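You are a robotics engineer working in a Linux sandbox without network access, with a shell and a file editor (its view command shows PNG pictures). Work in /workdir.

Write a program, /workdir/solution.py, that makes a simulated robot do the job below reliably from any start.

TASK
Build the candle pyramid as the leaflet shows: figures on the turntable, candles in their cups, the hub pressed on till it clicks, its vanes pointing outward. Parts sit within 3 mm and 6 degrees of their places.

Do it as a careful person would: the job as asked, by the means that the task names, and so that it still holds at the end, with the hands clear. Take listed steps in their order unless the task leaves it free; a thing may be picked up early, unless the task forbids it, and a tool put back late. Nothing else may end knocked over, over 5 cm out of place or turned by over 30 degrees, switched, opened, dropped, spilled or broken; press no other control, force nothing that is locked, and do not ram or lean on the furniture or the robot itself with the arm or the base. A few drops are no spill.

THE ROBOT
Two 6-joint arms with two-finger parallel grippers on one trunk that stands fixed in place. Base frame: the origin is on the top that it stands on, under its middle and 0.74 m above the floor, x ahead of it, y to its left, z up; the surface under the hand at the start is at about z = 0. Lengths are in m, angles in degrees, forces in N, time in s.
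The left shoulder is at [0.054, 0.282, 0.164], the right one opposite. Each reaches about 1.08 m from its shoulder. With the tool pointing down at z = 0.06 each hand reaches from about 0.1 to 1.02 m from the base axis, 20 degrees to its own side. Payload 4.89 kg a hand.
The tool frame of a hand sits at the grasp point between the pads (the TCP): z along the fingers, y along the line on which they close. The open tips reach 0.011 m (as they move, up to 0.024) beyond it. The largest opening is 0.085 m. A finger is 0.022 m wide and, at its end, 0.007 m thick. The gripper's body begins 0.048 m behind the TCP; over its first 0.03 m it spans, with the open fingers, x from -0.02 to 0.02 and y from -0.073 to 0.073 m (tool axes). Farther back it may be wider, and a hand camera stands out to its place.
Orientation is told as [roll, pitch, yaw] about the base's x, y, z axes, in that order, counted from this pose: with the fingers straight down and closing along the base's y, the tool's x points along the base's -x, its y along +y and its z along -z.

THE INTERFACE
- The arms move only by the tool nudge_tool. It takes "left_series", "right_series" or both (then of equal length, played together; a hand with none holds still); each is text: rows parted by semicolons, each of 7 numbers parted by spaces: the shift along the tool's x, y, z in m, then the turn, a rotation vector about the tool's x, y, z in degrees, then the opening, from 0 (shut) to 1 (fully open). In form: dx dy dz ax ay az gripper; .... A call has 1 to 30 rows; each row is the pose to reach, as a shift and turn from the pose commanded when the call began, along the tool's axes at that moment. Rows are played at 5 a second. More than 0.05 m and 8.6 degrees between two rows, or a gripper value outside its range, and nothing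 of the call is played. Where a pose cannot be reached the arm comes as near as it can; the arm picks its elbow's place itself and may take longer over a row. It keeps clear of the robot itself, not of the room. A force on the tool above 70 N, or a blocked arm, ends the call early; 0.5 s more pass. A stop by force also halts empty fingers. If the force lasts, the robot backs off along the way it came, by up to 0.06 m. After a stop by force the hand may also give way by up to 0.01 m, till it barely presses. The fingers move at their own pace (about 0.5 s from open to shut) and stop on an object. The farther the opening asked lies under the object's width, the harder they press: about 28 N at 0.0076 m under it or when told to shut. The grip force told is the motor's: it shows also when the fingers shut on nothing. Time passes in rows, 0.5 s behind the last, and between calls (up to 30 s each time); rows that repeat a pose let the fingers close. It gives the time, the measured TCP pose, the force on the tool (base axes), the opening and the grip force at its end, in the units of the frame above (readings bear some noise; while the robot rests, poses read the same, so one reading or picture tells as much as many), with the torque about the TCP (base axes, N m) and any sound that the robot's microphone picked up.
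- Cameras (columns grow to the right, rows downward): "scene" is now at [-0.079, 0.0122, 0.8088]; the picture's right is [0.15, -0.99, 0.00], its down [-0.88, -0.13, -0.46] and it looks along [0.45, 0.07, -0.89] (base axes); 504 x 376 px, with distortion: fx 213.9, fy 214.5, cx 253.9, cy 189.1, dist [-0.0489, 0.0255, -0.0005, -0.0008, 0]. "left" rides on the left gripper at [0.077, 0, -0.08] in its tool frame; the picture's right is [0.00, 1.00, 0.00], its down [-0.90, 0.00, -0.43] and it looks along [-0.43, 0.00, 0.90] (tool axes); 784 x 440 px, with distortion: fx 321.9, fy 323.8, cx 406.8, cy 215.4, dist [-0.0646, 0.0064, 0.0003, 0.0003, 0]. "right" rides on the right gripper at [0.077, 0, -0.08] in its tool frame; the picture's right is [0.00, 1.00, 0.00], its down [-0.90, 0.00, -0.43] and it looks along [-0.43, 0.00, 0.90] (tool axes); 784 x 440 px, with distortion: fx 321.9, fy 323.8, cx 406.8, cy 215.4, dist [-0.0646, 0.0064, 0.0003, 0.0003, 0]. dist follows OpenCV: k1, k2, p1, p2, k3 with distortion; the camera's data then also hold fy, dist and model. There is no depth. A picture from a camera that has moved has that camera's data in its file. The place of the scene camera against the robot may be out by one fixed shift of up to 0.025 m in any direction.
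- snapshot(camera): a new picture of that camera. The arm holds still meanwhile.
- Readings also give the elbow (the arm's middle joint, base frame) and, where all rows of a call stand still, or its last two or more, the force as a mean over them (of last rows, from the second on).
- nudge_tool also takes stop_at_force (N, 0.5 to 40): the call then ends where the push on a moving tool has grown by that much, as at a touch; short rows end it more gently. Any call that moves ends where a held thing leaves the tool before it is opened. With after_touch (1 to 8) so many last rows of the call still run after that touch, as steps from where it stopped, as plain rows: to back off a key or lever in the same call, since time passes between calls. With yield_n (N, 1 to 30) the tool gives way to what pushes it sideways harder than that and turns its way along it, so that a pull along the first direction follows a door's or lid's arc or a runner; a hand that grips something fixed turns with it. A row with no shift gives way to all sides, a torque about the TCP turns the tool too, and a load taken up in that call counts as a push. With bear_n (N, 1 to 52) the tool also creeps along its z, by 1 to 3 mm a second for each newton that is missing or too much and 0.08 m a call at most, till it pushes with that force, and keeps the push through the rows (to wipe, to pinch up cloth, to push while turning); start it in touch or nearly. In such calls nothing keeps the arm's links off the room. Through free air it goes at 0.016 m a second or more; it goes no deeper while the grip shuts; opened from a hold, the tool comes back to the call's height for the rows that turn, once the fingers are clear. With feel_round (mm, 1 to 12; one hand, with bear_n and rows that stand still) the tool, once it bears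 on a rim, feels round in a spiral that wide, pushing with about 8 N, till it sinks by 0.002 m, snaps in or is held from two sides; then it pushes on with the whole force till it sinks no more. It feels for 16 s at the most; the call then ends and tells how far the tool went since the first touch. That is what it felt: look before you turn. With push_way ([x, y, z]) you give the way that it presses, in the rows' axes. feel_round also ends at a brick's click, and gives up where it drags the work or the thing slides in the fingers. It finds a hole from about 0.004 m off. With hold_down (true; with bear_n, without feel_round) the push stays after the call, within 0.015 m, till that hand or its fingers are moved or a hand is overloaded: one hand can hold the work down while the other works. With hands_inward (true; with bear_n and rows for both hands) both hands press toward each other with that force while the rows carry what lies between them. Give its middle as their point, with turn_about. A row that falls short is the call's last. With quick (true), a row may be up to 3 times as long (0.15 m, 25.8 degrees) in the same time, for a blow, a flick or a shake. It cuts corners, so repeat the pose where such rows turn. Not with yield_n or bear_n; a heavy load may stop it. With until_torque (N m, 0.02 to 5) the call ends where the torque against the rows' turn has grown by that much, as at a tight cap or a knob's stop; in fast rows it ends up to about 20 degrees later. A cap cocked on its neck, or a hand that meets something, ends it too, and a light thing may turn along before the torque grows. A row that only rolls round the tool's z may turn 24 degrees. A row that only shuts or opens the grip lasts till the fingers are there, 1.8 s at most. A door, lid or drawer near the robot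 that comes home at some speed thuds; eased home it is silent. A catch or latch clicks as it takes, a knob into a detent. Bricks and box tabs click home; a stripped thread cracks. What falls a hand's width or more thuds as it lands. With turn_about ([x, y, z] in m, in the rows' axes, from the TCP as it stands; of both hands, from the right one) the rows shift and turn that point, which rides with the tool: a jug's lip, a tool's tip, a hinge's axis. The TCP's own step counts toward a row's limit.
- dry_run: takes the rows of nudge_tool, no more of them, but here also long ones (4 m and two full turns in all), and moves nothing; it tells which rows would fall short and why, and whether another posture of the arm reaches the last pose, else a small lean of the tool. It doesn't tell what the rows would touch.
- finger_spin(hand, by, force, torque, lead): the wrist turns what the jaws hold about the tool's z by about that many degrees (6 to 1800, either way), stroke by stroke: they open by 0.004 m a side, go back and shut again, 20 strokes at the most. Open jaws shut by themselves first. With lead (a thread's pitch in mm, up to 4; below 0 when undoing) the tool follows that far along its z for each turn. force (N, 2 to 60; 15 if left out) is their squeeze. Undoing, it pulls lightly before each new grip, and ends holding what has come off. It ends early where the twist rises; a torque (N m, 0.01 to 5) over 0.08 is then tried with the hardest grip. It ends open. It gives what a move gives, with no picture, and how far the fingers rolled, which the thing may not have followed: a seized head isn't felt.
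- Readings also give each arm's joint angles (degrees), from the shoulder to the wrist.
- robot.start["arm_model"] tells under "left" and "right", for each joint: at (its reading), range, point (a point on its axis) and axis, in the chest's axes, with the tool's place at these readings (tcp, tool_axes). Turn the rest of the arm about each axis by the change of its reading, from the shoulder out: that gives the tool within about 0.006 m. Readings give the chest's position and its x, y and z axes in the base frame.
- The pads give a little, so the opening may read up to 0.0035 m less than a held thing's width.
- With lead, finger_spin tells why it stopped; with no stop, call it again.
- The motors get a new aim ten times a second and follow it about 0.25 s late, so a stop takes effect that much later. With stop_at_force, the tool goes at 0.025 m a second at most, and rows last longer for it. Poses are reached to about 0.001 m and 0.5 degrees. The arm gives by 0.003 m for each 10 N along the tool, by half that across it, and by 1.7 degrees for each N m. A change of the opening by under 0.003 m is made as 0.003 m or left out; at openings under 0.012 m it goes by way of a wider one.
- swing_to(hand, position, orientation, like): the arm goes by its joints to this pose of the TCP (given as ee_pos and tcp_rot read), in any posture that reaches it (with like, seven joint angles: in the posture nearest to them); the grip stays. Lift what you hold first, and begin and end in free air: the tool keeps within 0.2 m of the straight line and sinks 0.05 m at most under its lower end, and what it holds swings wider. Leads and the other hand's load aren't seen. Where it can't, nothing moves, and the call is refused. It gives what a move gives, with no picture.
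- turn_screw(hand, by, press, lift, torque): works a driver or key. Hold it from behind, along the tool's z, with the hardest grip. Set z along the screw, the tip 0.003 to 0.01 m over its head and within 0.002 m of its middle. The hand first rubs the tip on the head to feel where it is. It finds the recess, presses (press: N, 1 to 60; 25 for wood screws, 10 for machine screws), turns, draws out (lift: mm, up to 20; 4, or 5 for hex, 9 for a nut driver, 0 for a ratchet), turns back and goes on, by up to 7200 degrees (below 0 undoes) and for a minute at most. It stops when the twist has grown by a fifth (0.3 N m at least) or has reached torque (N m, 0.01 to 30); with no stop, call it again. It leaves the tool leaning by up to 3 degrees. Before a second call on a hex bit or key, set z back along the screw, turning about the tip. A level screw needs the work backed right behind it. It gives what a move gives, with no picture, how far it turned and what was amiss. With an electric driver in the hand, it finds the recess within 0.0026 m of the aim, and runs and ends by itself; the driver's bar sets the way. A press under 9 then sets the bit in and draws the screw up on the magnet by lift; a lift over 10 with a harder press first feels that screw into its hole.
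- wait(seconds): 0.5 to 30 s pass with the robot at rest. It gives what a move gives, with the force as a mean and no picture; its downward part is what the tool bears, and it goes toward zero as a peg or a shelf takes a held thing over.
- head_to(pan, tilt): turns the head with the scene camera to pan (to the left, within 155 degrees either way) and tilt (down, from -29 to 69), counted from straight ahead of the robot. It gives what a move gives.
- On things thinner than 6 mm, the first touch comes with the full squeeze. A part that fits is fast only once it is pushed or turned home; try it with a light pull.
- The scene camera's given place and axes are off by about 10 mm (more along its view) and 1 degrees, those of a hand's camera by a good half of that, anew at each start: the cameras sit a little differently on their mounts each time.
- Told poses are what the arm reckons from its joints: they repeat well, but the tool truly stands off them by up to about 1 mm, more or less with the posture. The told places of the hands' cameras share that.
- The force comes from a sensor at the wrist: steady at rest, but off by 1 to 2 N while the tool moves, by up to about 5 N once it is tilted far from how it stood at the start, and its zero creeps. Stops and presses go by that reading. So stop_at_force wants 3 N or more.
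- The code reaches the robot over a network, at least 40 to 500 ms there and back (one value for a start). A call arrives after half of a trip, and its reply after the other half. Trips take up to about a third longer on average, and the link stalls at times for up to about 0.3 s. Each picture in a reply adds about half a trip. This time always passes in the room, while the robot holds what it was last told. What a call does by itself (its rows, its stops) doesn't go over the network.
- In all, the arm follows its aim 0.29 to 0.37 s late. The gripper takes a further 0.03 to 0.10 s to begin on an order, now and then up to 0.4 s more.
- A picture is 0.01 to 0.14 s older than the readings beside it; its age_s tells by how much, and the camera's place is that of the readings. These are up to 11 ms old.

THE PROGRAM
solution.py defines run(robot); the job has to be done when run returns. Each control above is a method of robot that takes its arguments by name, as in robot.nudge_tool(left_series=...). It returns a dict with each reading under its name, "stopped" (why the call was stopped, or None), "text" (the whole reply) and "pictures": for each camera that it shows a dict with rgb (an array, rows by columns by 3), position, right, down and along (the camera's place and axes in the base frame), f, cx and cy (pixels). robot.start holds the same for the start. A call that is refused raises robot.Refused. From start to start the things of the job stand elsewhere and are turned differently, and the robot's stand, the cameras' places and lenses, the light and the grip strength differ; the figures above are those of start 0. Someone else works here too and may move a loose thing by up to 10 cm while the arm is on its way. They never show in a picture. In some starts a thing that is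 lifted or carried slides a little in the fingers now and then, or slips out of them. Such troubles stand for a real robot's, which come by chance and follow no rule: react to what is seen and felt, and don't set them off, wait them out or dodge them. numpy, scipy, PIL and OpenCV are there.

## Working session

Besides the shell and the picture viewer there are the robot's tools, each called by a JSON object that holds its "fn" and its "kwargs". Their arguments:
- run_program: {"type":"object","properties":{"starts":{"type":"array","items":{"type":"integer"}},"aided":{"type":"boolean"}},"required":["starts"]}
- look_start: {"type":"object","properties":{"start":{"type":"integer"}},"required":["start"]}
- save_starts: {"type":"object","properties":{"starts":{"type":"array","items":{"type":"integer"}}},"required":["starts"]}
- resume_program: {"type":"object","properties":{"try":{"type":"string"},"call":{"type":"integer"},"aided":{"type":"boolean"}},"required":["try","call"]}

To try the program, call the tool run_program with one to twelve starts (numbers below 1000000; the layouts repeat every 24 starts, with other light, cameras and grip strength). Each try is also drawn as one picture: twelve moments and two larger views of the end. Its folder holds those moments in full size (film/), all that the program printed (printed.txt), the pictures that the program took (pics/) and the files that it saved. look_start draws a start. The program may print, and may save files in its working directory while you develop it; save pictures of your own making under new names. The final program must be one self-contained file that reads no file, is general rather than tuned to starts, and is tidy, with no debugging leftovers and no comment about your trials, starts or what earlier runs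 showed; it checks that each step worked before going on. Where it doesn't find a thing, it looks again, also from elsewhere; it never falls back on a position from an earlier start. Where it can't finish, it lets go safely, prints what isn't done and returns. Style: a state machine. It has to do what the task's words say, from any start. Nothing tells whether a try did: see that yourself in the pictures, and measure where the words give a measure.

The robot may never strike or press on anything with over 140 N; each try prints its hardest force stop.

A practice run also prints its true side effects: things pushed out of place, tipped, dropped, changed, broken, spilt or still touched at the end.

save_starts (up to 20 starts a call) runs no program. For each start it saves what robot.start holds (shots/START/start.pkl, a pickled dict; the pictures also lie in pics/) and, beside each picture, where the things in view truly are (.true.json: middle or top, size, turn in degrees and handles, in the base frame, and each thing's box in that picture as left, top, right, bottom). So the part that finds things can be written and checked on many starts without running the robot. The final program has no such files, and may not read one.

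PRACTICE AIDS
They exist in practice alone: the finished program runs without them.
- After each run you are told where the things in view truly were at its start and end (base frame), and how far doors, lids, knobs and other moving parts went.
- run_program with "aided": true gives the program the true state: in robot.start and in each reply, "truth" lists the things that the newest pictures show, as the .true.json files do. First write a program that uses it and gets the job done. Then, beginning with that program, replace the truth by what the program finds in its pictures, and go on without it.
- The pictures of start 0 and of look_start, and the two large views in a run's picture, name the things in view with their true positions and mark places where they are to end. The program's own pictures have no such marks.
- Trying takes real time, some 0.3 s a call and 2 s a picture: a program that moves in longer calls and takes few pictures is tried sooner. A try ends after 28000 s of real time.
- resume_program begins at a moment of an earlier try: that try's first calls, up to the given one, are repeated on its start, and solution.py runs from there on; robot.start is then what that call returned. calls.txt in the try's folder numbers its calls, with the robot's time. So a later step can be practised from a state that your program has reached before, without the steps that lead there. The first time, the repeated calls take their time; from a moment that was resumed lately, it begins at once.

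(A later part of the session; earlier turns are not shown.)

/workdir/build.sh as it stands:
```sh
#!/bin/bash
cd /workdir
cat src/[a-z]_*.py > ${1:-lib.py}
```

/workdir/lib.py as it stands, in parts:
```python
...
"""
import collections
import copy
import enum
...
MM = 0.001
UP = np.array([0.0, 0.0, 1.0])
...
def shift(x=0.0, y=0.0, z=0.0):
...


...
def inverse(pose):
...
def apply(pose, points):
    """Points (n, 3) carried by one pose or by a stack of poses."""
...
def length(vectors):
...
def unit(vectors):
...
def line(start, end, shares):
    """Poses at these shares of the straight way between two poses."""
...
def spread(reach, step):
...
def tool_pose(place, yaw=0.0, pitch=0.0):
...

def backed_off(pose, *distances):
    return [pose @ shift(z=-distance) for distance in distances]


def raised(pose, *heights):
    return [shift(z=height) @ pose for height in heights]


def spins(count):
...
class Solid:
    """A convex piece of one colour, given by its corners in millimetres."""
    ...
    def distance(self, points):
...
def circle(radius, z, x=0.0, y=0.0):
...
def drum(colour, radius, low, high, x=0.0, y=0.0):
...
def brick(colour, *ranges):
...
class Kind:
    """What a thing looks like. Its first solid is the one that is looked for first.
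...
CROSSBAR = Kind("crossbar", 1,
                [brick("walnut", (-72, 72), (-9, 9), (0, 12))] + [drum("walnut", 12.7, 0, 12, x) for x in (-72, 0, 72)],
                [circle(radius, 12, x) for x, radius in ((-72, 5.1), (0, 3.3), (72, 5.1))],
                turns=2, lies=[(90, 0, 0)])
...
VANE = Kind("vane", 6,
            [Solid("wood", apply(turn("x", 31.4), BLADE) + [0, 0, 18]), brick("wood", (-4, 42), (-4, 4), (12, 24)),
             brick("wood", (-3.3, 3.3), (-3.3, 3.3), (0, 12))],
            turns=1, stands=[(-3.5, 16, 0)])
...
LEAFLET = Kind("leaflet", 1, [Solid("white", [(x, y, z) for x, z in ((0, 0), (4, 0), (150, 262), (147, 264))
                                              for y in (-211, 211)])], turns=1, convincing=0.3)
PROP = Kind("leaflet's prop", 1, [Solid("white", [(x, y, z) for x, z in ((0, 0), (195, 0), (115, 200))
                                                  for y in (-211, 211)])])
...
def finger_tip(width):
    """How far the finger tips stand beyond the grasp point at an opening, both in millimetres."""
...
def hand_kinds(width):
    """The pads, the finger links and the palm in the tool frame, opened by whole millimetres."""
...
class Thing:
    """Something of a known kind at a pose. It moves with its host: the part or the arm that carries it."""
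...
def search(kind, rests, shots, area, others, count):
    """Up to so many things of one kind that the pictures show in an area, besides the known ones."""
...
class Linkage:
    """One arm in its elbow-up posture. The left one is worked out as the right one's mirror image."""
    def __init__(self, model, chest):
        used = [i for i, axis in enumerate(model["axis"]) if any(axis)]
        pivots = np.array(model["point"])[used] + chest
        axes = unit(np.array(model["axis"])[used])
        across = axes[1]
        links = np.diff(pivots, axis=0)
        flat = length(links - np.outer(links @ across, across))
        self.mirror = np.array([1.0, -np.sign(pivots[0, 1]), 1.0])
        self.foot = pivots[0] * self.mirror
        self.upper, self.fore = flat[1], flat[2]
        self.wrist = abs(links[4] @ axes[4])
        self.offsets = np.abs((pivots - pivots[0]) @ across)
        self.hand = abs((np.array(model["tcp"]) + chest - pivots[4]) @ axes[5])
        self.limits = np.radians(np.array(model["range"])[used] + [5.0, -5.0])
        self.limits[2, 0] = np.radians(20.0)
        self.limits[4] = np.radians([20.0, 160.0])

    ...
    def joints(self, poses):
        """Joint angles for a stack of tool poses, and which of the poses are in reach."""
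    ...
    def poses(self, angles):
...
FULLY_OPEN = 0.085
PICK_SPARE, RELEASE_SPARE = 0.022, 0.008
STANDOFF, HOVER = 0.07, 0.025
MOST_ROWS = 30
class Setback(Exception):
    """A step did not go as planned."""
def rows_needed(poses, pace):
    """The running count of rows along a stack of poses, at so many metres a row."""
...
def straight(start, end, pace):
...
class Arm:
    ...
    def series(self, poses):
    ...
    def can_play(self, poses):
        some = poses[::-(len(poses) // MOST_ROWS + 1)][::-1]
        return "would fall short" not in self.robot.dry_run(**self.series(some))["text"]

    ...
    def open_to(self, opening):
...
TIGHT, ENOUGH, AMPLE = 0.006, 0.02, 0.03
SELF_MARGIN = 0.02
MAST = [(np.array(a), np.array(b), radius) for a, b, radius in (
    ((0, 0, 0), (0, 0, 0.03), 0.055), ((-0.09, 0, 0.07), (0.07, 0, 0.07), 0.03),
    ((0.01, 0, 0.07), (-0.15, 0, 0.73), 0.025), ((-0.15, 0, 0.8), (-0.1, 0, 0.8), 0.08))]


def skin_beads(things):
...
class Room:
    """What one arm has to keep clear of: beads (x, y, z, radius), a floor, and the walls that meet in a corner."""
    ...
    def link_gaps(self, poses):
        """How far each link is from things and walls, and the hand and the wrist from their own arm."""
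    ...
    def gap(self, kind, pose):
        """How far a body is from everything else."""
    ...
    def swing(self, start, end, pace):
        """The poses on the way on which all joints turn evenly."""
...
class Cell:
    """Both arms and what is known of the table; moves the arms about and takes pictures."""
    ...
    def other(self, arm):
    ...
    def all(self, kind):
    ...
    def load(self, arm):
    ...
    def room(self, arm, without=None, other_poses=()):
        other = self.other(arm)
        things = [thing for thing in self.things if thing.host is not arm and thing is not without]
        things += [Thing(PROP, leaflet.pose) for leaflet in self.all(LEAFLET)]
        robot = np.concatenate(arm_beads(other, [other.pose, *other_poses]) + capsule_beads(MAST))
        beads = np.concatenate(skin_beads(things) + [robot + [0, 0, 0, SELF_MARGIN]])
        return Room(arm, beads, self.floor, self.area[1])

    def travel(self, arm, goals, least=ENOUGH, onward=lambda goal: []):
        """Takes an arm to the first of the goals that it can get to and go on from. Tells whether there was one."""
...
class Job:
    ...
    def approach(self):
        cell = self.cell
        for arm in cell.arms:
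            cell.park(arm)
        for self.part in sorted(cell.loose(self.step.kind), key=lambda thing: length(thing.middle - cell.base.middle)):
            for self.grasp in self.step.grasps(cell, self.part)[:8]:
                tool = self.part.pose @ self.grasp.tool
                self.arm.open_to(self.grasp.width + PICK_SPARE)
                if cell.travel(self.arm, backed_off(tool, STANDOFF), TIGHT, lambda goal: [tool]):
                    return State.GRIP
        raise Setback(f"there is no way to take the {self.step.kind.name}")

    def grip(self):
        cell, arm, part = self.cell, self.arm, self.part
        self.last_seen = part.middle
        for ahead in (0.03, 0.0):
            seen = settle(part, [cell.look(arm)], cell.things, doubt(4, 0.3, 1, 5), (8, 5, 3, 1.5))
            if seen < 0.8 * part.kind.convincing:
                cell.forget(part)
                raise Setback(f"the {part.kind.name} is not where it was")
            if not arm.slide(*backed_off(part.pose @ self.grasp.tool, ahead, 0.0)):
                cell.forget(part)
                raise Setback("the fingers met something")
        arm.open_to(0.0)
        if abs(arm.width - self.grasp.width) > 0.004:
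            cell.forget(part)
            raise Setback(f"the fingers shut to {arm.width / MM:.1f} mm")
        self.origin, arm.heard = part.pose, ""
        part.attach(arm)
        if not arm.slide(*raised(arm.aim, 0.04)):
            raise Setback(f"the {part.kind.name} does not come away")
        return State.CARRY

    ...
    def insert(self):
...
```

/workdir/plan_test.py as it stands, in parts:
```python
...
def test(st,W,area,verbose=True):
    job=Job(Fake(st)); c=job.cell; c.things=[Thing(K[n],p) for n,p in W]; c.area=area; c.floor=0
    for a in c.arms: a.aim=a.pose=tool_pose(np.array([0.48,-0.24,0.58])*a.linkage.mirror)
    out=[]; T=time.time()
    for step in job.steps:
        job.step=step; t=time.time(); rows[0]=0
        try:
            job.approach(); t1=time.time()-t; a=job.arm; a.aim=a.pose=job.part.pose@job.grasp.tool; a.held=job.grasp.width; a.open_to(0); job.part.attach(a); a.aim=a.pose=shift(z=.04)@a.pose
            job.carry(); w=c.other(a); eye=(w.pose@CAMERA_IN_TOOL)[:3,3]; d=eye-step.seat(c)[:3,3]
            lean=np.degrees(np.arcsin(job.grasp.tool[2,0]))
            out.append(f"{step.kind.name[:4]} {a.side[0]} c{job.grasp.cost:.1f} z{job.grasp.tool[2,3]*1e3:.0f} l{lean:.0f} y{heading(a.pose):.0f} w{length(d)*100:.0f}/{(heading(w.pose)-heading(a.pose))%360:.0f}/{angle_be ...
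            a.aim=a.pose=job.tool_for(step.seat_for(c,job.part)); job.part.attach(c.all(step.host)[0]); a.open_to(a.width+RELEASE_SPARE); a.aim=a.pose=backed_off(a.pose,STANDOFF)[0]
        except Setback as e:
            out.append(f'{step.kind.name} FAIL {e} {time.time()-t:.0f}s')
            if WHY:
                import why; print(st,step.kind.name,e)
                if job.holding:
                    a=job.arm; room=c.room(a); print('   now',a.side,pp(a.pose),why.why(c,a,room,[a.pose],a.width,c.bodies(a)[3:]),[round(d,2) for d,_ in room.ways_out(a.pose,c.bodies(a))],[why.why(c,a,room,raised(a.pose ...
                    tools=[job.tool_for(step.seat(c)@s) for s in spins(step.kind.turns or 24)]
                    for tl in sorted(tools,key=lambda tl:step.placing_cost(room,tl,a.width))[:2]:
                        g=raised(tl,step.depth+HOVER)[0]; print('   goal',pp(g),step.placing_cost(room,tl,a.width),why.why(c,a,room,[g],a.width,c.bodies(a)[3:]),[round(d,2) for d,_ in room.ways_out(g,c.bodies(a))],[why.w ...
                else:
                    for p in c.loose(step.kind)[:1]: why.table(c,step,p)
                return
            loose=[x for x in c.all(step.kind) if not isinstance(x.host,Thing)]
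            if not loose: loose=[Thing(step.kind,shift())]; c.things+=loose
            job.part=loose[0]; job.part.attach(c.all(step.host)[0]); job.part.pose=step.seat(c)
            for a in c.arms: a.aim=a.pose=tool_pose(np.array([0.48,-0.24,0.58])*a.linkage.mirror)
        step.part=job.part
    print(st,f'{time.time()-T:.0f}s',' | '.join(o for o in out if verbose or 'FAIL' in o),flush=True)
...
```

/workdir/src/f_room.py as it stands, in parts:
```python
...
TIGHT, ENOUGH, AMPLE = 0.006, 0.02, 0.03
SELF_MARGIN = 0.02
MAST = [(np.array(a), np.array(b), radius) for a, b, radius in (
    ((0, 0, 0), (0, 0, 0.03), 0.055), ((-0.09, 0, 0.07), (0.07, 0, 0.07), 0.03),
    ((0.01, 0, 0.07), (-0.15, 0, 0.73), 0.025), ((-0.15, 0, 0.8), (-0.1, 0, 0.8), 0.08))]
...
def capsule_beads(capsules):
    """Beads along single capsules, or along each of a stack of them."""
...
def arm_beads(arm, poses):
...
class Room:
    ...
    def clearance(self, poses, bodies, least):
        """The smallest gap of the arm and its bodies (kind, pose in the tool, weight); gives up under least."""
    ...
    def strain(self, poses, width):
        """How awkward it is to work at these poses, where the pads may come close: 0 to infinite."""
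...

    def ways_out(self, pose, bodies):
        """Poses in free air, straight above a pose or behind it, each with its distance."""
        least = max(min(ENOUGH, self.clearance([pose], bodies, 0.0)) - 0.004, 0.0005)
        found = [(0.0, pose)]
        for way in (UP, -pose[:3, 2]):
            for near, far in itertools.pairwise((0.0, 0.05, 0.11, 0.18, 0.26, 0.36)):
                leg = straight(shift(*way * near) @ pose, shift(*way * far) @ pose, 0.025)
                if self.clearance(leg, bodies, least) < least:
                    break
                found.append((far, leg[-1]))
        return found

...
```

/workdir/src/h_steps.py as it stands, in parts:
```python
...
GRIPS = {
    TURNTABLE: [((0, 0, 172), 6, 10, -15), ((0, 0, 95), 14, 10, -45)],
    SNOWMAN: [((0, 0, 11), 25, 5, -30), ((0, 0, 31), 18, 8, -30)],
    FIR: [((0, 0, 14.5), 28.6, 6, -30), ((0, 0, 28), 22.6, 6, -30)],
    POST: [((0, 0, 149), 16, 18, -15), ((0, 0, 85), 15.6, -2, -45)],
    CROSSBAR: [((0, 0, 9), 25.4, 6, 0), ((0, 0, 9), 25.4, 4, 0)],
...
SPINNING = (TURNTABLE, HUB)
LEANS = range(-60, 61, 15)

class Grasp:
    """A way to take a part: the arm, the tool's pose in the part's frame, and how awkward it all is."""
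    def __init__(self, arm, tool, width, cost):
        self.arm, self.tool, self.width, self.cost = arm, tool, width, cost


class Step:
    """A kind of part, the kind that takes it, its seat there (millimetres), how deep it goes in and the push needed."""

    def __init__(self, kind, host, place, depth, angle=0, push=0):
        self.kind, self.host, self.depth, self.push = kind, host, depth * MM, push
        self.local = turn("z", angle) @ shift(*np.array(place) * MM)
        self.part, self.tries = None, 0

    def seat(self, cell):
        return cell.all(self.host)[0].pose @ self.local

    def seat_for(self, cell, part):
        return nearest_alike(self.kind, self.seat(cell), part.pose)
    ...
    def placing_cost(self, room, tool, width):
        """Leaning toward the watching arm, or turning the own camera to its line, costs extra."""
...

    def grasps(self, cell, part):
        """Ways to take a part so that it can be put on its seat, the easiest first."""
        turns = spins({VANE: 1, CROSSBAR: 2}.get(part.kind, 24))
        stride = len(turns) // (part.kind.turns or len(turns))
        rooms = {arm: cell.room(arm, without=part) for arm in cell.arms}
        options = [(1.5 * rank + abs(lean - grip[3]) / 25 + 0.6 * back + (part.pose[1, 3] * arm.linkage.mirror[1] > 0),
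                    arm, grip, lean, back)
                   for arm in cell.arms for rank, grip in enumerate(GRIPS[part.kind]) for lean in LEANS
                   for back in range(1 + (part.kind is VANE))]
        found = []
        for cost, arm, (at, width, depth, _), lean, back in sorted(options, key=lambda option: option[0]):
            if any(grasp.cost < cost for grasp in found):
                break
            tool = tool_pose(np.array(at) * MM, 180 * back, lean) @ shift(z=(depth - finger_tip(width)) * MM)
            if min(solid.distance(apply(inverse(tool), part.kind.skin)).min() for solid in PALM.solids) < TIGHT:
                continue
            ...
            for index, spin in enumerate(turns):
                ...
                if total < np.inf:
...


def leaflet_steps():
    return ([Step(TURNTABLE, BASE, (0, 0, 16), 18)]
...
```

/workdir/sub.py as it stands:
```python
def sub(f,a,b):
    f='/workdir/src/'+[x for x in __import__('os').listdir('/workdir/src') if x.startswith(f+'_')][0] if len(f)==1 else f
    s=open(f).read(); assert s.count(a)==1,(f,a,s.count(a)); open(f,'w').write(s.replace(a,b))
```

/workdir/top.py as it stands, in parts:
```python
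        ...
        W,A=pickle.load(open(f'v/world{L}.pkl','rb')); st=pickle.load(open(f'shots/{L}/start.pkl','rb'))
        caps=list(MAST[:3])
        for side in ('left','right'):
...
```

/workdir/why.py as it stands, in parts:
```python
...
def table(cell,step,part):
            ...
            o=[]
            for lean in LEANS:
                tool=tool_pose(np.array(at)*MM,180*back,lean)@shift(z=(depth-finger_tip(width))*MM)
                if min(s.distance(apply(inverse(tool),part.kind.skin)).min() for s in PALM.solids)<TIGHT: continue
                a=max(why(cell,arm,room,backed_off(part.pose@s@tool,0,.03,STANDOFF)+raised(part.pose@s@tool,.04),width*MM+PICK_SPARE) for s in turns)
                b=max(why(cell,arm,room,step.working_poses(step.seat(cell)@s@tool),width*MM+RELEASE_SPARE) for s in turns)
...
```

View /workdir/v/m.png

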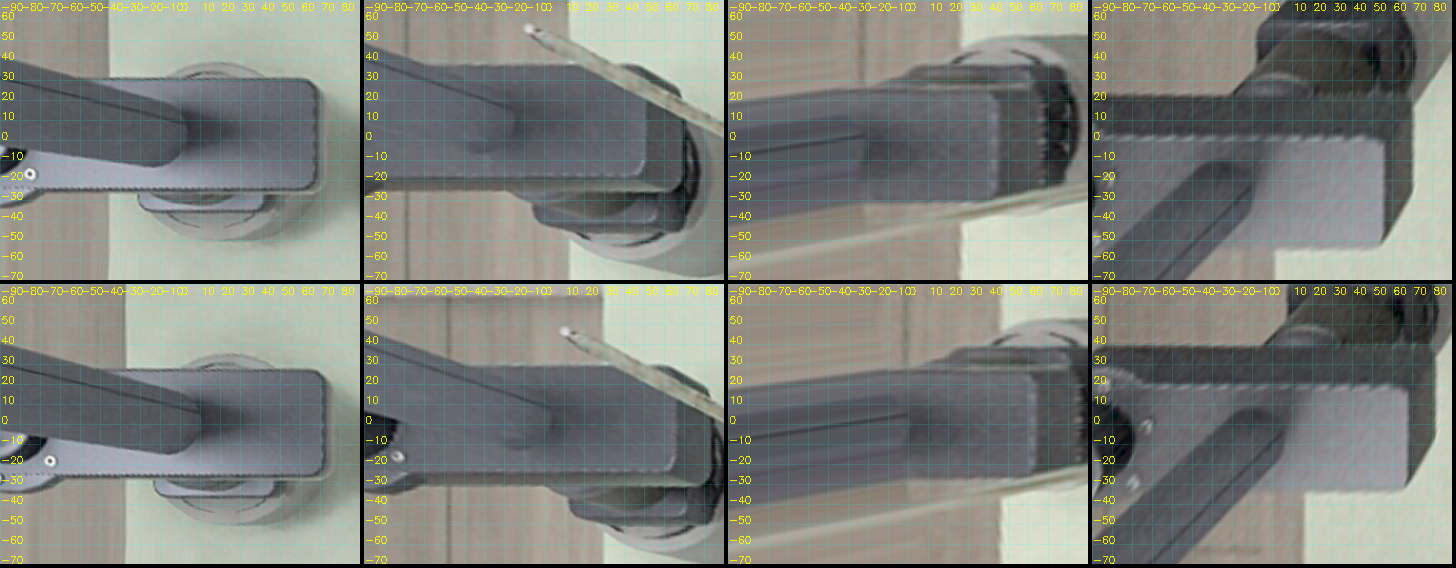

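```bash
cd /workdir && export OMP_NUM_THREADS=1 && cat > t8.py <<'E'
from dv import *
st=pickle.load(open('shots/23/start.pkl','rb'))
for side in ('left','right'):
    l=Linkage(st['arm_model'][side],np.array(st['chest position'])); print(vars(l))
    a,ok=l.joints(np.array([tool_pose((.253,.455,.02),y) for y in (0,90,180,-90)])); print(np.degrees(a),ok)
print(st['arm_model']['left'])
E
python t8.py
```

```text
{'mirror': array([ 1., -1.,  1.]), 'foot': array([ 0.06  , -0.4201,  0.1638]), 'upper': np.float64(0.4250204308078311), 'fore': np.float64(0.39201092885941236), 'wrist': np.float64(0.10005332069916478), 'offsets': array([0.   , 0.138, 0.007, 0.007, 0.134, 0.134]), 'hand': np.float64(0.24201779771372064), 'limits': array([[-2.8798,  2.8798],
       [-1.5708,  1.8675],
       [ 0.3491,  2.7751],
       [-1.0647,  4.6775],
       [ 0.3491,  2.7925],
       [-2.9671,  2.9671]])}
[[ -53.3317  -41.304   165.6318  124.3278   90.      -53.3317]
 [ -53.3317  -41.304   165.6318  124.3278   90.       36.6683]
 [ -53.3317  -41.304   165.6318  124.3278   90.      126.6683]
 [ -53.3317  -41.304   165.6318  124.3278   90.     -143.3317]] [False False False False]
{'mirror': array([1., 1., 1.]), 'foot': array([ 0.06  , -0.4199,  0.1638]), 'upper': np.float64(0.42505710514062645), 'fore': np.float64(0.3920178541070419), 'wrist': np.float64(0.09995426940531521), 'offsets': array([0.    , 0.138 , 0.007 , 0.007 , 0.134 , 0.1342]), 'hand': np.float64(0.2420401492967725), 'limits': array([[-2.8798,  2.8798],
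       [-1.5708,  1.8675],
       [ 0.3491,  2.7751],
       [-1.0647,  4.6775],
       [ 0.3491,  2.7925],
       [-2.9671,  2.9671]])}
[[  68.9445   69.2159   28.4937   97.7096   90.       68.9445]
 [  68.9445   69.2159   28.4937   97.7096   90.      -21.0555]
 [  68.9445   69.2159   28.4937   97.7096   90.     -111.0555]
 [  68.9445   69.2159   28.4937   97.7096   90.      158.9445]] [ True  True  True  True]
{'at': [-9.81, -11.7, 0.0, 106.53, 94.78, 90.0, -9.82], 'range': [[-170.0, 170.0], [-95.0, 112.0], [0.0, 0.0], [2.0, 164.0], [-66.0, 273.0], [-170.0, 170.0], [-175.0, 175.0]], 'point': [[0.06, 0.42, 0.0], [0.0835, 0.284, 0.0], [0.0835, 0.284, 0.0], [-0.0237, 0.3984, 0.4162], [0.3612, 0.465, 0.3832], [0.3828, 0.3398, 0.3832], [0.4813, 0.3569, 0.2831]], 'axis': [[0.0, 0.0, -1.0], [-0.1704, 0.9854, 0.0], [0.0, 0.0, 0.0], [-0.1704, 0.9854, 0.0], [0.1704, -0.9854, 0.0], [0.9854, 0.1704, -0.0008], [0.0008, 0.0002, 1.0]], 'slides': [False, False, False, False, False, False, False], 'tcp': [0.4812, 0.3568, 0.1411], 'tool_axes': [[-1.0, 0.0001, 0.0008], [0.0001, 1.0, -0.0002], [-0.0008, -0.0002, -1.0]]}
```

```bash
cd /workdir && export OMP_NUM_THREADS=1 && python - <<'E'
from sub import sub
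sub('b','''PALM = Kind(''','''MAST = Kind("mast", 1,
            [drum("black", 56, 0, 42), brick("black", (-38, 38), (-38, 38), (42, 89)),
             brick("black", (-130, 72), (-27, 27), (89, 108)), drum("black", 105, 720, 880, -125),
             Solid("black", np.r_[circle(17, 108, -3), circle(25, 730, -150)])])
PALM = Kind(''')
E
./build.sh; cat lib.py > solution.py; cat >> solution.py <<'E'

def run(robot):
    import sys,re; sys.path.insert(0,'/workdir')
    cell=Cell(robot); dice=np.random.default_rng(1); cell.floor=-1; cell.area=np.array([[-1,-1],[2,2.]])
    LN=[f'{l}-{w}' for l in ('shoulder','upper','elbow','fore','wr1','wr2') for w in ('things','wall')]+[f'{h}~{l}' for l in ('foot','shoulder','upper','elbow') for h in ('hand','wrist')]+['wrist-floor']
    arm=cell.arms[0]; room=Room(arm,skin_beads([Thing(MAST,shift())])[0],-1,np.array([2,2.]))
    out=open('out.txt','w')
    for k in range(70):
        yaw=dice.uniform(-180,180); lean=dice.choice([-45,-30,-15,0,15,30]); z=dice.choice([.03,.07,.07,.23])
        if k<36: a=tool_pose((.3,dice.uniform(-.08,.05),z),yaw,lean); d=np.array([-.28,0,0])
        else:
            an=dice.uniform(0,1.5); d=-np.array([np.cos(an),np.sin(an),0])*.28; a=tool_pose(np.array([.06,-.42,z])-d/.28*.42,yaw,lean)
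        P=line(a,shift(*d)@a,np.linspace(0,1,57))
        ok=room.linkage.joints(P)[1]
        if not ok[0]: continue
        G=np.array([[room.gap(kind,p) for kind in hand_kinds(85)] for p in P]); L=room.link_gaps(P).T; L[:,12:20]+=SELF_MARGIN; L[:,:12:2]+=.01
        G[G>=AMPLE]=.05
        A=np.c_[G,L]; g=A.min(1); bad=np.where((g<0.001)|~ok)[0]
        if not len(bad): continue
        hi=min(bad[0]+6,57); lo=max(0,hi-22)
        pre=list(room.swing(arm.aim,P[lo],0.02)); pre=pre[::-(len(pre)//7+1)][::-1][:-1]
        t=robot.dry_run(**arm.series(pre+list(P[lo:hi])))['text']
        m=re.search(r'rows? (\d+)',t); i=int(m.group(1))-1-len(pre)+lo if m and 'short' in t else None
        N=['pads','links','palm']+LN
        print(k,round(yaw),lean,z,'mine0',bad[0],N[A[bad[0]].argmin()],ok[bad[0]],'sim',i,(round(g[i]*1e3),N[A[i].argmin()]) if i is not None and i>=lo else '',t[:170],file=out)
    out.close()
E
```

```text
(no output)
```

{"fn": "run_program", "kwargs": {"starts": [0], "aided": true}}

```text
start 0: the program crashed; ended at 0 s after 0 calls; force stops 0; side effects: none; picture: runs/023_start0/film.png
truly, at the start (base frame, m): pyramid base middle [0.281, 0.045, 0.017], turned 9.0 degrees; turntable middle [0.26, 0.225, 0.108], turned -90.0 degrees; snowman middle [0.237, 0.323, 0.023], turned -175.0 degrees; turned post middle [0.391, 0.431, 0.093], turned -74.0 degrees; turned post middle [0.403, 0.387, 0.093], turned -74.0 degrees; small candle middle [0.415, 0.343, 0.044], turned -74.0 degrees; small candle middle [0.428, 0.298, 0.044], turned -74.0 degrees; small candle middle [0.44, 0.254, 0.044], turned -74.0 degrees; small candle middle [0.452, 0.21, 0.044], turned -74.0 degrees; crossbar middle [0.353, -0.367, 0.006], turned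 -53.0 degrees; fan vane middle [0.256, -0.165, 0.018], turned -28.0 degrees; fan vane middle [0.228, -0.22, 0.018], turned -28.0 degrees; fan vane middle [0.199, -0.275, 0.018], turned -28.0 degrees; fan vane middle [0.542, -0.095, 0.018], turned -22.0 degrees; fan vane middle [0.519, -0.153, 0.018], turned -22.0 degrees; fan vane middle [0.496, -0.21, 0.018], turned -21.0 degrees
truly, at the end (base frame, m): pyramid base middle [0.281, 0.045, 0.017], turned 9.0 degrees; turntable middle [0.26, 0.225, 0.108], turned -90.0 degrees; snowman middle [0.237, 0.323, 0.023], turned -175.0 degrees; turned post middle [0.391, 0.431, 0.093], turned -74.0 degrees; turned post middle [0.403, 0.387, 0.093], turned -74.0 degrees; small candle middle [0.415, 0.343, 0.044], turned -74.0 degrees; small candle middle [0.428, 0.298, 0.044], turned -74.0 degrees; small candle middle [0.44, 0.254, 0.044], turned -74.0 degrees; small candle middle [0.452, 0.21, 0.044], turned -74.0 degrees; crossbar middle [0.353, -0.367, 0.006], turned -53.0 degrees; fan vane middle [0.256, -0.165, 0.018], turned -28.0 degrees; fan vane middle [0.228, -0.22, 0.018], turned -28.0 degrees; fan vane middle [0.199, -0.275, 0.018], turned -28.0 degrees; fan vane middle [0.542, -0.095, 0.018], turned -22.0 degrees; fan vane middle [0.519, -0.153, 0.018], turned -22.0 degrees; fan vane middle [0.496, -0.21, 0.018], turned -21.0 degrees
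Traceback (most recent call last):
  File "solution.py", line 1636, in run
    arm=cell.arms[0]; room=Room(arm,skin_beads([Thing(MAST,shift())])[0],-1,np.array([2,2.]))
                                    ~~~~~~~~~~^^^^^^^^^^^^^^^^^^^^^^^
  File "solution.py", line 943, in skin_beads
    return [np.pad(apply(thing.pose, thing.kind.skin), ((0, 0), (0, 1))) for thing in things]
                                     ^^^^^^^^^^^^^^^
AttributeError: 'list' object has no attribute 'skin'
```

```bash
cd /workdir && head -3 runs/023*/out.txt; sed 's/Dry run[^:]*://; s/would fall short/WFS/' runs/023*/out.txt | cut -c1-190 | tail -n +4
```

```text
head: cannot open 'runs/023*/out.txt' for reading: No such file or directory
sed: can't read runs/023*/out.txt: No such file or directory
```

```bash
cd /workdir && export OMP_NUM_THREADS=1 && tail -n 24 solution.py > exp1.txt && head -2 exp1.txt && python - <<'E'
from sub import sub
sub('f','''MAST = [(np.array(a), np.array(b), radius) for a, b, radius in (
    ((0, 0, 0), (0, 0, 0.03), 0.055), ((-0.09, 0, 0.07), (0.07, 0, 0.07), 0.03),
    ((0.01, 0, 0.07), (-0.15, 0, 0.73), 0.025), ((-0.15, 0, 0.8), (-0.1, 0, 0.8), 0.08))]
''','')
s=open('solution.py').read(); open('exp1.txt','w').write('\n\n'+s[s.rindex('def run(robot)'):])
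E
./build.sh; cat lib.py exp1.txt > solution.py
```

```text
    import sys,re; sys.path.insert(0,'/workdir')
    cell=Cell(robot); dice=np.random.default_rng(1); cell.floor=-1; cell.area=np.array([[-1,-1],[2,2.]])
```

{"fn": "run_program", "kwargs": {"starts": [0], "aided": true}}

```text
start 0: the program ran to its end; ended at 8 s after 60 calls; force stops 0; side effects: none; picture: runs/024_start0/film.png
truly, at the start (base frame, m): pyramid base middle [0.281, 0.045, 0.017], turned 9.0 degrees; turntable middle [0.26, 0.225, 0.108], turned -90.0 degrees; snowman middle [0.237, 0.323, 0.023], turned -175.0 degrees; turned post middle [0.391, 0.431, 0.093], turned -74.0 degrees; turned post middle [0.403, 0.387, 0.093], turned -74.0 degrees; small candle middle [0.415, 0.343, 0.044], turned -74.0 degrees; small candle middle [0.428, 0.298, 0.044], turned -74.0 degrees; small candle middle [0.44, 0.254, 0.044], turned -74.0 degrees; small candle middle [0.452, 0.21, 0.044], turned -74.0 degrees; crossbar middle [0.353, -0.367, 0.006], turned -53.0 degrees; fan vane middle [0.256, -0.165, 0.018], turned -28.0 degrees; fan vane middle [0.228, -0.22, 0.018], turned -28.0 degrees; fan vane middle [0.199, -0.275, 0.018], turned -28.0 degrees; fan vane middle [0.542, -0.095, 0.018], turned -22.0 degrees; fan vane middle [0.519, -0.153, 0.018], turned -22.0 degrees; fan vane middle [0.496, -0.21, 0.018], turned -21.0 degrees
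truly, at the end (base frame, m): pyramid base middle [0.281, 0.045, 0.017], turned 9.0 degrees; turntable middle [0.26, 0.225, 0.108], turned -90.0 degrees; snowman middle [0.237, 0.323, 0.023], turned -175.0 degrees; turned post middle [0.391, 0.431, 0.093], turned -74.0 degrees; turned post middle [0.403, 0.387, 0.093], turned -74.0 degrees; small candle middle [0.415, 0.343, 0.044], turned -74.0 degrees; small candle middle [0.428, 0.298, 0.044], turned -74.0 degrees; small candle middle [0.44, 0.254, 0.044], turned -74.0 degrees; small candle middle [0.452, 0.21, 0.044], turned -74.0 degrees; crossbar middle [0.353, -0.367, 0.006], turned -53.0 degrees; fan vane middle [0.256, -0.165, 0.018], turned -28.0 degrees; fan vane middle [0.228, -0.22, 0.018], turned -28.0 degrees; fan vane middle [0.199, -0.275, 0.018], turned -28.0 degrees; fan vane middle [0.542, -0.095, 0.018], turned -22.0 degrees; fan vane middle [0.519, -0.153, 0.018], turned -22.0 degrees; fan vane middle [0.496, -0.21, 0.018], turned -21.0 degrees
```

```bash
cd /workdir && head -3 runs/024*/out.txt; sed 's/Dry run[^:]*://; s/would fall short/WFS/' runs/024*/out.txt | cut -c1-150 | tail -n +4
```

```text
1 162 -30 0.07 mine0 48 pads True sim None  every row is in reach
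2 118 -30 0.07 mine0 38 pads True sim None  every row is in reach
3 -170 30 0.23 mine0 42 wr2-things True sim 42 (-3, 'wr2-things') right hand would fall short: row 23, 24, 25, 26, 27, 28 (row 23: the arm would meet the robot's body; short by 0.005 m and 0.0 degrees; no clear posture reaches the last 
4 -61 -15 0.23 mine0 56 palm True sim None  every row is in reach
5 -17 30 0.03 mine0 48 palm True sim 51 (0, 'pads') right hand WFS: row 25, 26, 27 (row 25: the arm would meet the robot's body; short by 0.006 m and 
6 -107 0 0.07 mine0 31 links True sim None  every row is in reach
7 -79 -15 0.07 mine0 32 links True sim None  every row is in reach
8 166 -45 0.07 mine0 50 links True sim None  every row is in reach
9 -80 15 0.03 mine0 32 links True sim None  every row is in reach
10 6 -30 0.03 mine0 18 palm True sim None  every row is in reach
11 100 -15 0.07 mine0 31 links True sim None  every row is in reach
12 -166 15 0.07 mine0 37 links True sim None  every row is in reach
13 -158 -15 0.07 mine0 48 pads True sim None  every row is in reach
14 33 15 0.07 mine0 46 palm True sim 49 (0, 'links') right hand WFS: row 26, 27, 28 (row 26: the arm would meet the robot's body; short by 0.004 m and
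15 3 15 0.07 mine0 45 pads True sim 49 (0, 'pads') right hand WFS: row 27, 28 (row 27: the arm would meet the robot's body; short by 0.008 m and 0.0 d
17 103 30 0.03 mine0 31 links True sim None  every row is in reach
18 -111 -15 0.03 mine0 22 pads False sim None  every row is in reach
19 130 30 0.23 mine0 48 wr2-things True sim 50 (-8, 'wr2-things') right hand WFS: row 24, 25, 26, 27 (row 24: the arm would meet the robot's body; sho
20 -81 30 0.03 mine0 32 links True sim None  every row is in reach
22 -103 15 0.07 mine0 30 links True sim None  every row is in reach
23 167 30 0.03 mine0 25 palm True sim None  every row is in reach
24 142 15 0.07 mine0 34 links True sim None  every row is in reach
25 -171 -15 0.07 mine0 46 pads True sim None  every row is in reach
26 118 -15 0.23 mine0 55 pads True sim 53 (3, 'pads') right hand WFS: row 24, 25, 26, 27 (row 24: the arm would meet the robot's body; short by 0.004 
28 119 -30 0.03 mine0 35 links True sim 40 (0, 'pads') right hand WFS: row 28 (row 28: the arm would meet the robot's body; short by 0.005 m and 0.0 d
30 69 15 0.03 mine0 32 links True sim None  every row is in reach
31 -178 0 0.07 mine0 42 links True sim None  every row is in reach
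33 81 0 0.07 mine0 31 links True sim None  every row is in reach
34 132 -30 0.07 mine0 35 links True sim None  every row is in reach
35 -57 30 0.07 mine0 53 pads True sim None  every row is in reach
37 -154 30 0.07 mine0 16 wrist~upper False sim 17 (33, 'wrist~upper') right hand WFS: row 23, 24, 25, 26, 27 (row 23: the arm would meet the robot's b
38 71 15 0.03 mine0 46 wrist~foot False sim 47 (31, 'wrist~foot') right hand WFS: row 23, 24, 25, 26, 27 (row 23: the arm would meet the robot's body;
39 -28 -15 0.07 mine0 35 wrist~foot False sim 35 (32, 'wrist~foot') right hand WFS: row 23, 24, 25, 26, 27, 28 (row 23: the arm would meet the robot's
40 31 -15 0.23 mine0 41 pads False sim None  every row is in reach
41 -49 -30 0.07 mine0 36 wrist~foot False sim 37 (33, 'wrist~foot') right hand WFS: row 24, 25, 26, 27, 28 (row 24: the arm would meet the robot's bod
43 -67 15 0.07 mine0 40 hand~shoulder True sim 37 (16, 'hand~shoulder') right hand WFS: row 20, 21, 22, 23, 24, 25, 26, 27, 28 (row 20: the arm would 
44 170 30 0.23 mine0 56 hand~foot False sim None  every row is in reach
45 93 15 0.07 mine0 0 links True sim None  every row is in reach
46 68 -15 0.07 mine0 39 hand~shoulder True sim 37 (14, 'hand~shoulder') right hand WFS: row 20, 21, 22, 23, 24, 25, 26, 27 (row 20: the arm would meet
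47 -4 0 0.03 mine0 35 wrist~foot False sim 36 (31, 'wrist~foot') right hand WFS: row 23, 24, 25, 26, 27 (row 23: the arm would meet the robot's body; 
48 2 -30 0.23 mine0 30 pads False sim None  every row is in reach
49 97 15 0.07 mine0 44 wrist~foot False sim 44 (31, 'wrist~foot') right hand WFS: row 23, 24, 25, 26, 27, 28 (row 23: the arm would meet the robot's b
50 167 -15 0.07 mine0 22 pads False sim None  every row is in reach
51 125 15 0.03 mine0 42 wrist~foot False sim 42 (34, 'wrist~foot') right hand WFS: row 23, 24, 25, 26, 27, 28 (row 23: the arm would meet the robot's 
52 -112 30 0.07 mine0 29 hand~shoulder False sim 28 (23, 'hand~shoulder') right hand WFS: row 21, 22, 23, 24, 25, 26, 27 (row 21: the arm would meet t
53 123 0 0.07 mine0 0 pads True sim None  every row is in reach
54 45 15 0.07 mine0 51 hand~shoulder True sim 54 (-16, 'hand~shoulder') right hand WFS: row 25, 26, 27 (row 25: the arm would meet the robot's body; s
55 -69 -45 0.07 mine0 0 pads True sim 0 (0, 'pads') right hand WFS: row 6, 7 (row 6: the arm would meet the other arm; short by 0.008 m and 2.0 degree
57 -50 30 0.07 mine0 43 hand~shoulder True sim 43 (-4, 'hand~shoulder') right hand WFS: row 23, 24, 25, 26, 27, 28 (row 23: the arm would meet the rob
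58 -43 15 0.07 mine0 46 hand~shoulder True sim 45 (3, 'hand~shoulder') right hand WFS: row 21, 22, 23, 24, 25, 26, 27 (row 21: the arm would meet the 
59 -2 0 0.23 mine0 51 hand~shoulder False sim 53 (16, 'hand~shoulder') right hand WFS: row 24, 25, 26, 27 (row 24: the arm would meet the robot's body
60 89 30 0.07 mine0 53 hand~foot False sim 54 (20, 'hand~foot') right hand WFS: row 25, 26, 27 (row 25: the arm would meet the robot's body; short by 
61 146 -15 0.03 mine0 47 hand~shoulder False sim 47 (31, 'hand~shoulder') right hand WFS: row 22, 23, 24, 25, 26, 27 (row 22: the arm would meet the r
62 180 -15 0.07 mine0 49 hand~shoulder True sim 46 (15, 'hand~shoulder') right hand WFS: row 20, 21, 22, 23, 24, 25, 26, 27, 28 (row 20: the arm would
63 38 -30 0.23 mine0 28 pads False sim None  every row is in reach
65 -19 -15 0.07 mine0 33 wrist~foot False sim 33 (32, 'wrist~foot') right hand WFS: row 23, 24, 25, 26, 27, 28 (row 23: the arm would meet the robot's
66 -134 -15 0.03 mine0 51 wrist~foot False sim 51 (32, 'wrist~foot') right hand WFS: row 22, 23, 24, 25, 26, 27 (row 22: the arm would meet the robot'
67 -40 15 0.23 mine0 53 hand~shoulder False sim 46 (27, 'hand~shoulder') right hand WFS: row 17, 18, 19, 20, 21, 22, 23, 24, 25, 26, 27 (row 17: the a
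68 130 -30 0.07 mine0 41 hand~shoulder True sim 37 (20, 'hand~shoulder') right hand WFS: row 18, 19, 20, 21, 22, 23, 24, 25, 26, 27 (row 18: the arm w
69 -76 -15 0.23 mine0 55 hand~shoulder False sim None  every row is in reach
```

```bash
cd /workdir && export OMP_NUM_THREADS=1 && python - <<'E'
from sub import sub
sub('b','np.r_[circle(17, 108, -3), circle(25, 730, -150)]','np.r_[circle(24, 108, -3), circle(35, 730, -150)]')
sub('d','self.limits[2, 0] = np.radians(20.0)','self.limits[2, 0] = np.radians(14.0)')
s=open('src/f_room.py').read()
s=s[:s.index('    def ways_out')]+'''    def is_clear(self, poses, bodies, least):
        return all(self.clearance(some, bodies, least) >= least for some in (poses[::-4], poses))

    def ways_out(self, pose, bodies):
        """Chains of poses that lead into free air: straight up or back, and then ever more at random."""
        least = max(min(ENOUGH, self.clearance([pose], bodies, 0.0)) - 0.004, 0.0005)
        chains = [[pose]]
        for way in (UP, -pose[:3, 2]):
            for near, far in itertools.pairwise(shifted(pose, way, 0.0, 0.05, 0.11, 0.18, 0.26, 0.36)):
                if not self.is_clear(straight(near, far, 0.025), bodies, least):
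                    break
                chains.append([pose, far])
        while True:
            yield chains
            chain = chains[DICE.integers(len(chains), size=2).max()]
            onward = shifted(chain[-1], unit(DICE.normal(0.5 * UP)), 0.08)
            if self.is_clear(straight(chain[-1], *onward, 0.01), bodies, min(least, 2 * TIGHT)):
                chains.append(chain + onward)

    def swing(self, start, end, pace):
        """The poses on the way on which all joints turn evenly."""
        first, last = self.linkage.joints(np.array([start, end]))[0]
        shares = np.linspace(0.0, 1.0, 60)
        counts = rows_needed(self.linkage.poses(first + np.outer(shares, last - first)), pace)
        shares = np.interp(np.linspace(0.0, counts[-1], int(counts[-1]) + 2)[1:], counts, shares)
        return self.linkage.poses(first + np.outer(shares, last - first))

    def routes(self, start, end, bodies, pace):
        """Clear ways from one pose to another: a way out, a swing, and a way in. Narrow ones are gone slowly."""
        def rows(chain, step):
            return [row for near, far in itertools.pairwise(chain) for row in (*straight(near, far, step), far)]

        for count, outs, ins in zip(range(200), self.ways_out(start, bodies), self.ways_out(end, bodies)):
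            pairs = list(itertools.product(outs, ins))
            pairs.sort(key=lambda pair: sum(length((chain[-1] - chain[0])[:3, 3]) for chain in pair))
            if count:
                pairs = [pairs[DICE.integers(len(pairs), size=3).max()]]
            for least, step in ((ENOUGH, pace / 2 if count else pace), (TIGHT, 0.01))[:1 + (count > 60)]:
                for out, into in pairs:
                    if self.is_clear(self.swing(out[-1], into[-1], min(0.02, step)), bodies, least):
                        yield [*rows(out, step), *self.swing(out[-1], into[-1], step), into[-1],
                               *rows(into[::-1], step)]


'''
open('src/f_room.py','w').write(s)
sub('f','SELF_MARGIN = 0.02\n','SELF_MARGIN = 0.02\nDICE = np.random.default_rng(0)\n')
sub('a','''def backed_off(pose, *distances):
    return [pose @ shift(z=-distance) for distance in distances]


def raised(pose, *heights):
    return [shift(z=height) @ pose for height in heights]
''','''def shifted(pose, way, *distances):
    return [shift(*way * distance) @ pose for distance in distances]


def backed_off(pose, *distances):
    return shifted(pose, -pose[:3, 2], *distances)


def raised(pose, *heights):
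    return shifted(pose, UP, *heights)
''')
sub('g','''        things += [Thing(PROP, leaflet.pose) for leaflet in self.all(LEAFLET)]
        robot = np.concatenate(arm_beads(other, [other.pose, *other_poses]) + capsule_beads(MAST))
        beads = np.concatenate(skin_beads(things) + [robot + [0, 0, 0, SELF_MARGIN]])
        return Room(arm, beads, self.floor, self.area[1])
''','''        things += [Thing(MAST, shift())] + [Thing(PROP, leaflet.pose) for leaflet in self.all(LEAFLET)]
        beads = [some + [0, 0, 0, SELF_MARGIN] for some in arm_beads(other, [other.pose, *other_poses])]
        return Room(arm, np.concatenate(skin_beads(things) + beads), self.floor, self.area[1])
''')
s=open('src/h_steps.py').read()
a=s.index('    def grasps(');b=s.index('def leaflet_steps')
s=s[:a]+'''    def grasps(self, cell, part, whim):
        """Ways to take a part so that it can be put on its seat, the easiest first, give or take a whim."""
        turns = spins({VANE: 1, CROSSBAR: 2}.get(part.kind, 24))
        stride = len(turns) // (part.kind.turns or len(turns))
        rooms = {arm: cell.room(arm, without=part) for arm in cell.arms}
        options = [(1.5 * rank + abs(lean - grip[3]) / 25 + 0.6 * back + whim * DICE.random()
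                    + (part.pose[1, 3] * arm.linkage.mirror[1] > 0), arm, grip, lean, back)
                   for arm in cell.arms for rank, grip in enumerate(GRIPS[part.kind]) for lean in LEANS
                   for back in range(1 + (part.kind is VANE))]
        found = []
        for cost, arm, (at, width, depth, _), lean, back in sorted(options, key=lambda option: option[0]):
            while found and found[0].cost < cost:
                yield found.pop(0)
            tool = tool_pose(np.array(at) * MM, 180 * back, lean) @ shift(z=(depth - finger_tip(width)) * MM)
            if min(solid.distance(apply(inverse(tool), part.kind.skin)).min() for solid in PALM.solids) < TIGHT:
                continue
            placing = [self.placing_cost(rooms[arm], self.seat(cell) @ spin @ tool, width * MM) for spin in turns]
            for index, spin in enumerate(turns):
                grasp = Grasp(arm, spin @ tool, width * MM, cost + min(placing[index % stride::stride]))
                if grasp.cost < np.inf and grasp.plan_way_in(rooms[arm], part):
                    grasp.cost += whim * DICE.random()
                    bisect.insort(found, grasp, key=lambda each: each.cost)
        yield from found


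'''+s[b:]
s=s.replace('''        self.arm, self.tool, self.width, self.cost = arm, tool, width, cost
''','''        self.arm, self.tool, self.width, self.cost = arm, tool, width, cost
        self.way = self.opening = None

    def plan_way_in(self, room, part):
        """Chooses the side from which the hand comes, and how wide open it is. Tells whether there is any."""
        pose, least = part.pose @ self.tool, np.inf
        for (narrow, spare), (aslant, way) in itertools.product(enumerate(PICK_SPARES), enumerate((-pose[:3, 2], UP))):
            cost = 0.8 * narrow + 0.3 * aslant
            if cost < least:
                cost += room.strain(shifted(pose, way, 0.0, 0.03, STANDOFF) + raised(pose, LIFT), self.width + spare)
            if cost < least:
                least, self.way, self.opening = cost, way, self.width + spare
        self.cost += least + abs(room.linkage.joints(pose[None])[0][0, 5]) / 20
        return least < np.inf
''').replace('LEANS = range(-60, 61, 15)','LEANS = spread(60, 7.5)')
open('src/h_steps.py','w').write(s)
sub('a','import collections\n','import bisect\nimport collections\n')
sub('e','''PICK_SPARE, RELEASE_SPARE = 0.022, 0.008
STANDOFF, HOVER = 0.07, 0.025''','''PICK_SPARES, RELEASE_SPARE = (0.022, 0.01), 0.008
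STANDOFF, LIFT, HOVER = 0.07, 0.03, 0.025''')
sub('j','''            for self.grasp in self.step.grasps(cell, self.part)[:8]:
                tool = self.part.pose @ self.grasp.tool
                self.arm.open_to(self.grasp.width + PICK_SPARE)
                if cell.travel(self.arm, backed_off(tool, STANDOFF), TIGHT, lambda goal: [tool]):''','''            for self.grasp in itertools.islice(self.step.grasps(cell, self.part, self.setbacks[self.step] // 2), 10):
                tool = self.part.pose @ self.grasp.tool
                self.arm.open_to(self.grasp.opening)
                if cell.travel(self.arm, shifted(tool, self.grasp.way, STANDOFF), TIGHT, lambda goal: [tool]):''')
sub('j','backed_off(part.pose @ self.grasp.tool, ahead, 0.0)):','shifted(part.pose @ self.grasp.tool, self.grasp.way, *ahead)):')
sub('j','for ahead in (0.03, 0.0):','for ahead in ((STANDOFF, 0.0), (0.0,)):')
sub('j','raised(arm.aim, 0.04)):\n            raise Setback(f"the {part.kind.name} does not come','raised(arm.aim, LIFT)):\n            raise Setback(f"the {part.kind.name} does not come')
sub('plan_test.py',"loose=[x for x in c.all(step.kind) if not isinstance(x.host,Thing)]","loose=sorted([x for x in c.all(step.kind) if not isinstance(x.host,Thing)],key=lambda x:not x.host)")
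sub('plan_test.py',"shift(z=.04)","shift(z=LIFT)")
sub('why.py',"width*MM+PICK_SPARE)","width*MM+PICK_SPARES[1])")
sub('why.py',"for lean in LEANS:","for lean in LEANS[::2]:")
sub('top.py',"caps=list(MAST[:3])","caps=[]")
E
python --version; ./build.sh; cat > pt.sh <<'E'
#!/bin/bash
export OMP_NUM_THREADS=1
echo ${@:-$(seq 0 23)} | tr ' ' '\n' | xargs -P 2 -n 1 python plan_test.py > v/o1.txt 2>&1
if [ -n "$WHY" ]; then sed 's/np.float64(\(-\?0\.[0-9][0-9]\?[0-9]\?\)[0-9]*)/\1/g' v/o1.txt | cut -c1-330; else python -c "
for l in open('v/o1.txt'):
    p=l.strip().split(' | '); print(p[0][:40],'|',' | '.join(x for x in p[1:] if 'FAIL' in x or float(x.split()[2][1:])>3.5))"; fi
E
chmod +x pt.sh; timeout 575 ./pt.sh 2 3 4 5 7 9 10 11 14 15 18 20 21 22 23
```

```text
Python 3.13.15
```

```bash
cd /workdir && pkill -f plan_test; python -c "
for l in open('v/o1.txt'):
    p=l.strip().split(' | '); print(p[0][:40],'|',' | '.join(x for x in p[1:] if 'FAIL' in x or float(x.split()[2][1:])>3.5))"; grep '^20' v/o1.txt;  grep '^2 ' v/o1.txt
```

```text
3 65s turn r c1.1 z186 l-15 y-175 w23/26 | vane l c3.7 z41 l-7 y35 w27/265/62 1+1s | vane l c5.6 z41 l0 y35 w27/265/62 2+1s
4 72s turn l c2.4 z179 l-60 y127 w27/68/ | vane r c7.2 z41 l7 y97 w27/263/62 2+1s | vane r c7.8 z38 l30 y-23 w27/83/62 2+1s
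2 181s turn l c1.4 z182 l-45 y165 w23/90 | 
5 64s turn l c0.2 z186 l-15 y13 w23/272/ | vane r c6.3 z41 l-7 y-92 w27/92/62 2+1s | vane r c3.8 z39 l-22 y148 w27/257/62 3+1s
7 72s turn l c2.7 z182 l45 y-138 w23/93/ | vane FAIL there is no way to take the vane 3s
9 67s turn l c0.3 z186 l-15 y37 w23/263/ | snow l c4.3 z46 l-22 y7 w27/248/62 18+1s
10 73s turn l c2.1 z105 l-45 y120 w23/24 | vane r c4.5 z41 l0 y-150 w27/120/62 2+1s
11 84s turn r c0.2 z186 l-15 y-7 w23/97/ | vane r c4.3 z41 l0 y-82 w27/97/62 2+12s
14 55s turn l c1.0 z183 l-38 y180 w23/90 | vane r c4.4 z40 l-15 y-30 w27/90/62 3+1s
15 73s turn l c1.0 z184 l-30 y22 w23/263 | fir l c3.6 z44 l-22 y-173 w27/113/62 14+1s | cros r c4.3 z28 l15 y97 w27/263/62 4+1s | vane l c4.7 z41 l7 y157 w27/53/62 2+1s | vane l c4.5 z41 l-7 y37 w27/263/62 2+1s
18 81s turn l c0.1 z186 l-15 y3 w23/267/ | vane FAIL there is no way to take the vane 2s
20 69s turn l c1.7 z181 l-53 y14 w27/286 | vane r c4.2 z41 l0 y89 w27/271/62 3+1s
21 60s turn l c1.5 z182 l-45 y31 w23/269 | vane r c5.9 z39 l22 y136 w23/59/61 2+4s
22 66s turn l c0.2 z186 l-15 y179 w23/91 | 
20 69s turn l c1.7 z181 l-53 y14 w27/286/62 6+1s | snow l c1.4 z27 l-30 y-1 w27/226/50 4+1s | fir r c1.3 z30 l-30 y-166 w23/211/61 2+1s | post l c0.8 z155 l-7 y-121 w27/91/62 3+1s | post l c0.6 z155 l-15 y-31 w27/226/62 1+2s | cros r c1.9 z27 l0 y89 w27/271/62 4+1s | cand l c2.1 z60 l-15 y149 w32/61/62 4+2s | cand l c0.3 z59 l-30 y14 w32/286/62 2+1s | cand r c1.7 z59 l-22 y-166 w27/121/62 3+1s | cand l c0.3 z59 l-30 y-16 w32/316/62 2+1s | hub r c1.8 z26 l-38 y-151 w27/121/62 6+1s | vane r c4.2 z41 l0 y89 w27/271/62 3+1s | vane r c2.5 z37 l15 y-91 w27/91/62 1+1s | vane r c2.7 z35 l30 y149 w32/256/62 1+1s | vane r c2.5 z38 l7 y-31 w27/76/62 1+1s | vane r c2.7 z41 l-7 y-151 w27/121/62 2+1s |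 vane r c3.2 z41 l0 y29 w27/301/62 2+1s
2 181s turn l c1.4 z182 l-45 y165 w23/90/61 113+1s | snow l c1.5 z28 l-22 y0 w27/240/62 4+1s | fir l c1.9 z31 l-22 y-180 w27/120/62 6+1s | post l c0.3 z155 l-15 y135 w27/90/62 2+1s | post l c0.5 z155 l-15 y-135 w27/90/62 1+1s | cros r c1.9 z27 l0 y-90 w27/90/62 1+12s | cand l c0.6 z59 l-30 y165 w32/90/62 2+1s | cand l c1.0 z59 l-22 y30 w32/255/62 3+1s | cand l c0.4 z59 l-30 y-165 w27/90/62 2+2s | cand l c1.9 z59 l-22 y0 w27/285/62 5+1s | hub r c0.1 z28 l-15 y-180 w27/240/62 1+1s | vane r c2.5 z38 l7 y-30 w27/90/62 1+1s | vane r c2.8 z41 l-7 y150 w27/255/62 2+1s | vane r c2.8 z41 l0 y30 w27/90/62 1+1s | vane r c2.5 z38 l7 y-150 w27/270/62 1+2s | vane r c2.7 z38 l7 y90 w27/90/62 2+2s | vane r c3.4 z41 l-7 y-90 w27/90/62 2+1s
```

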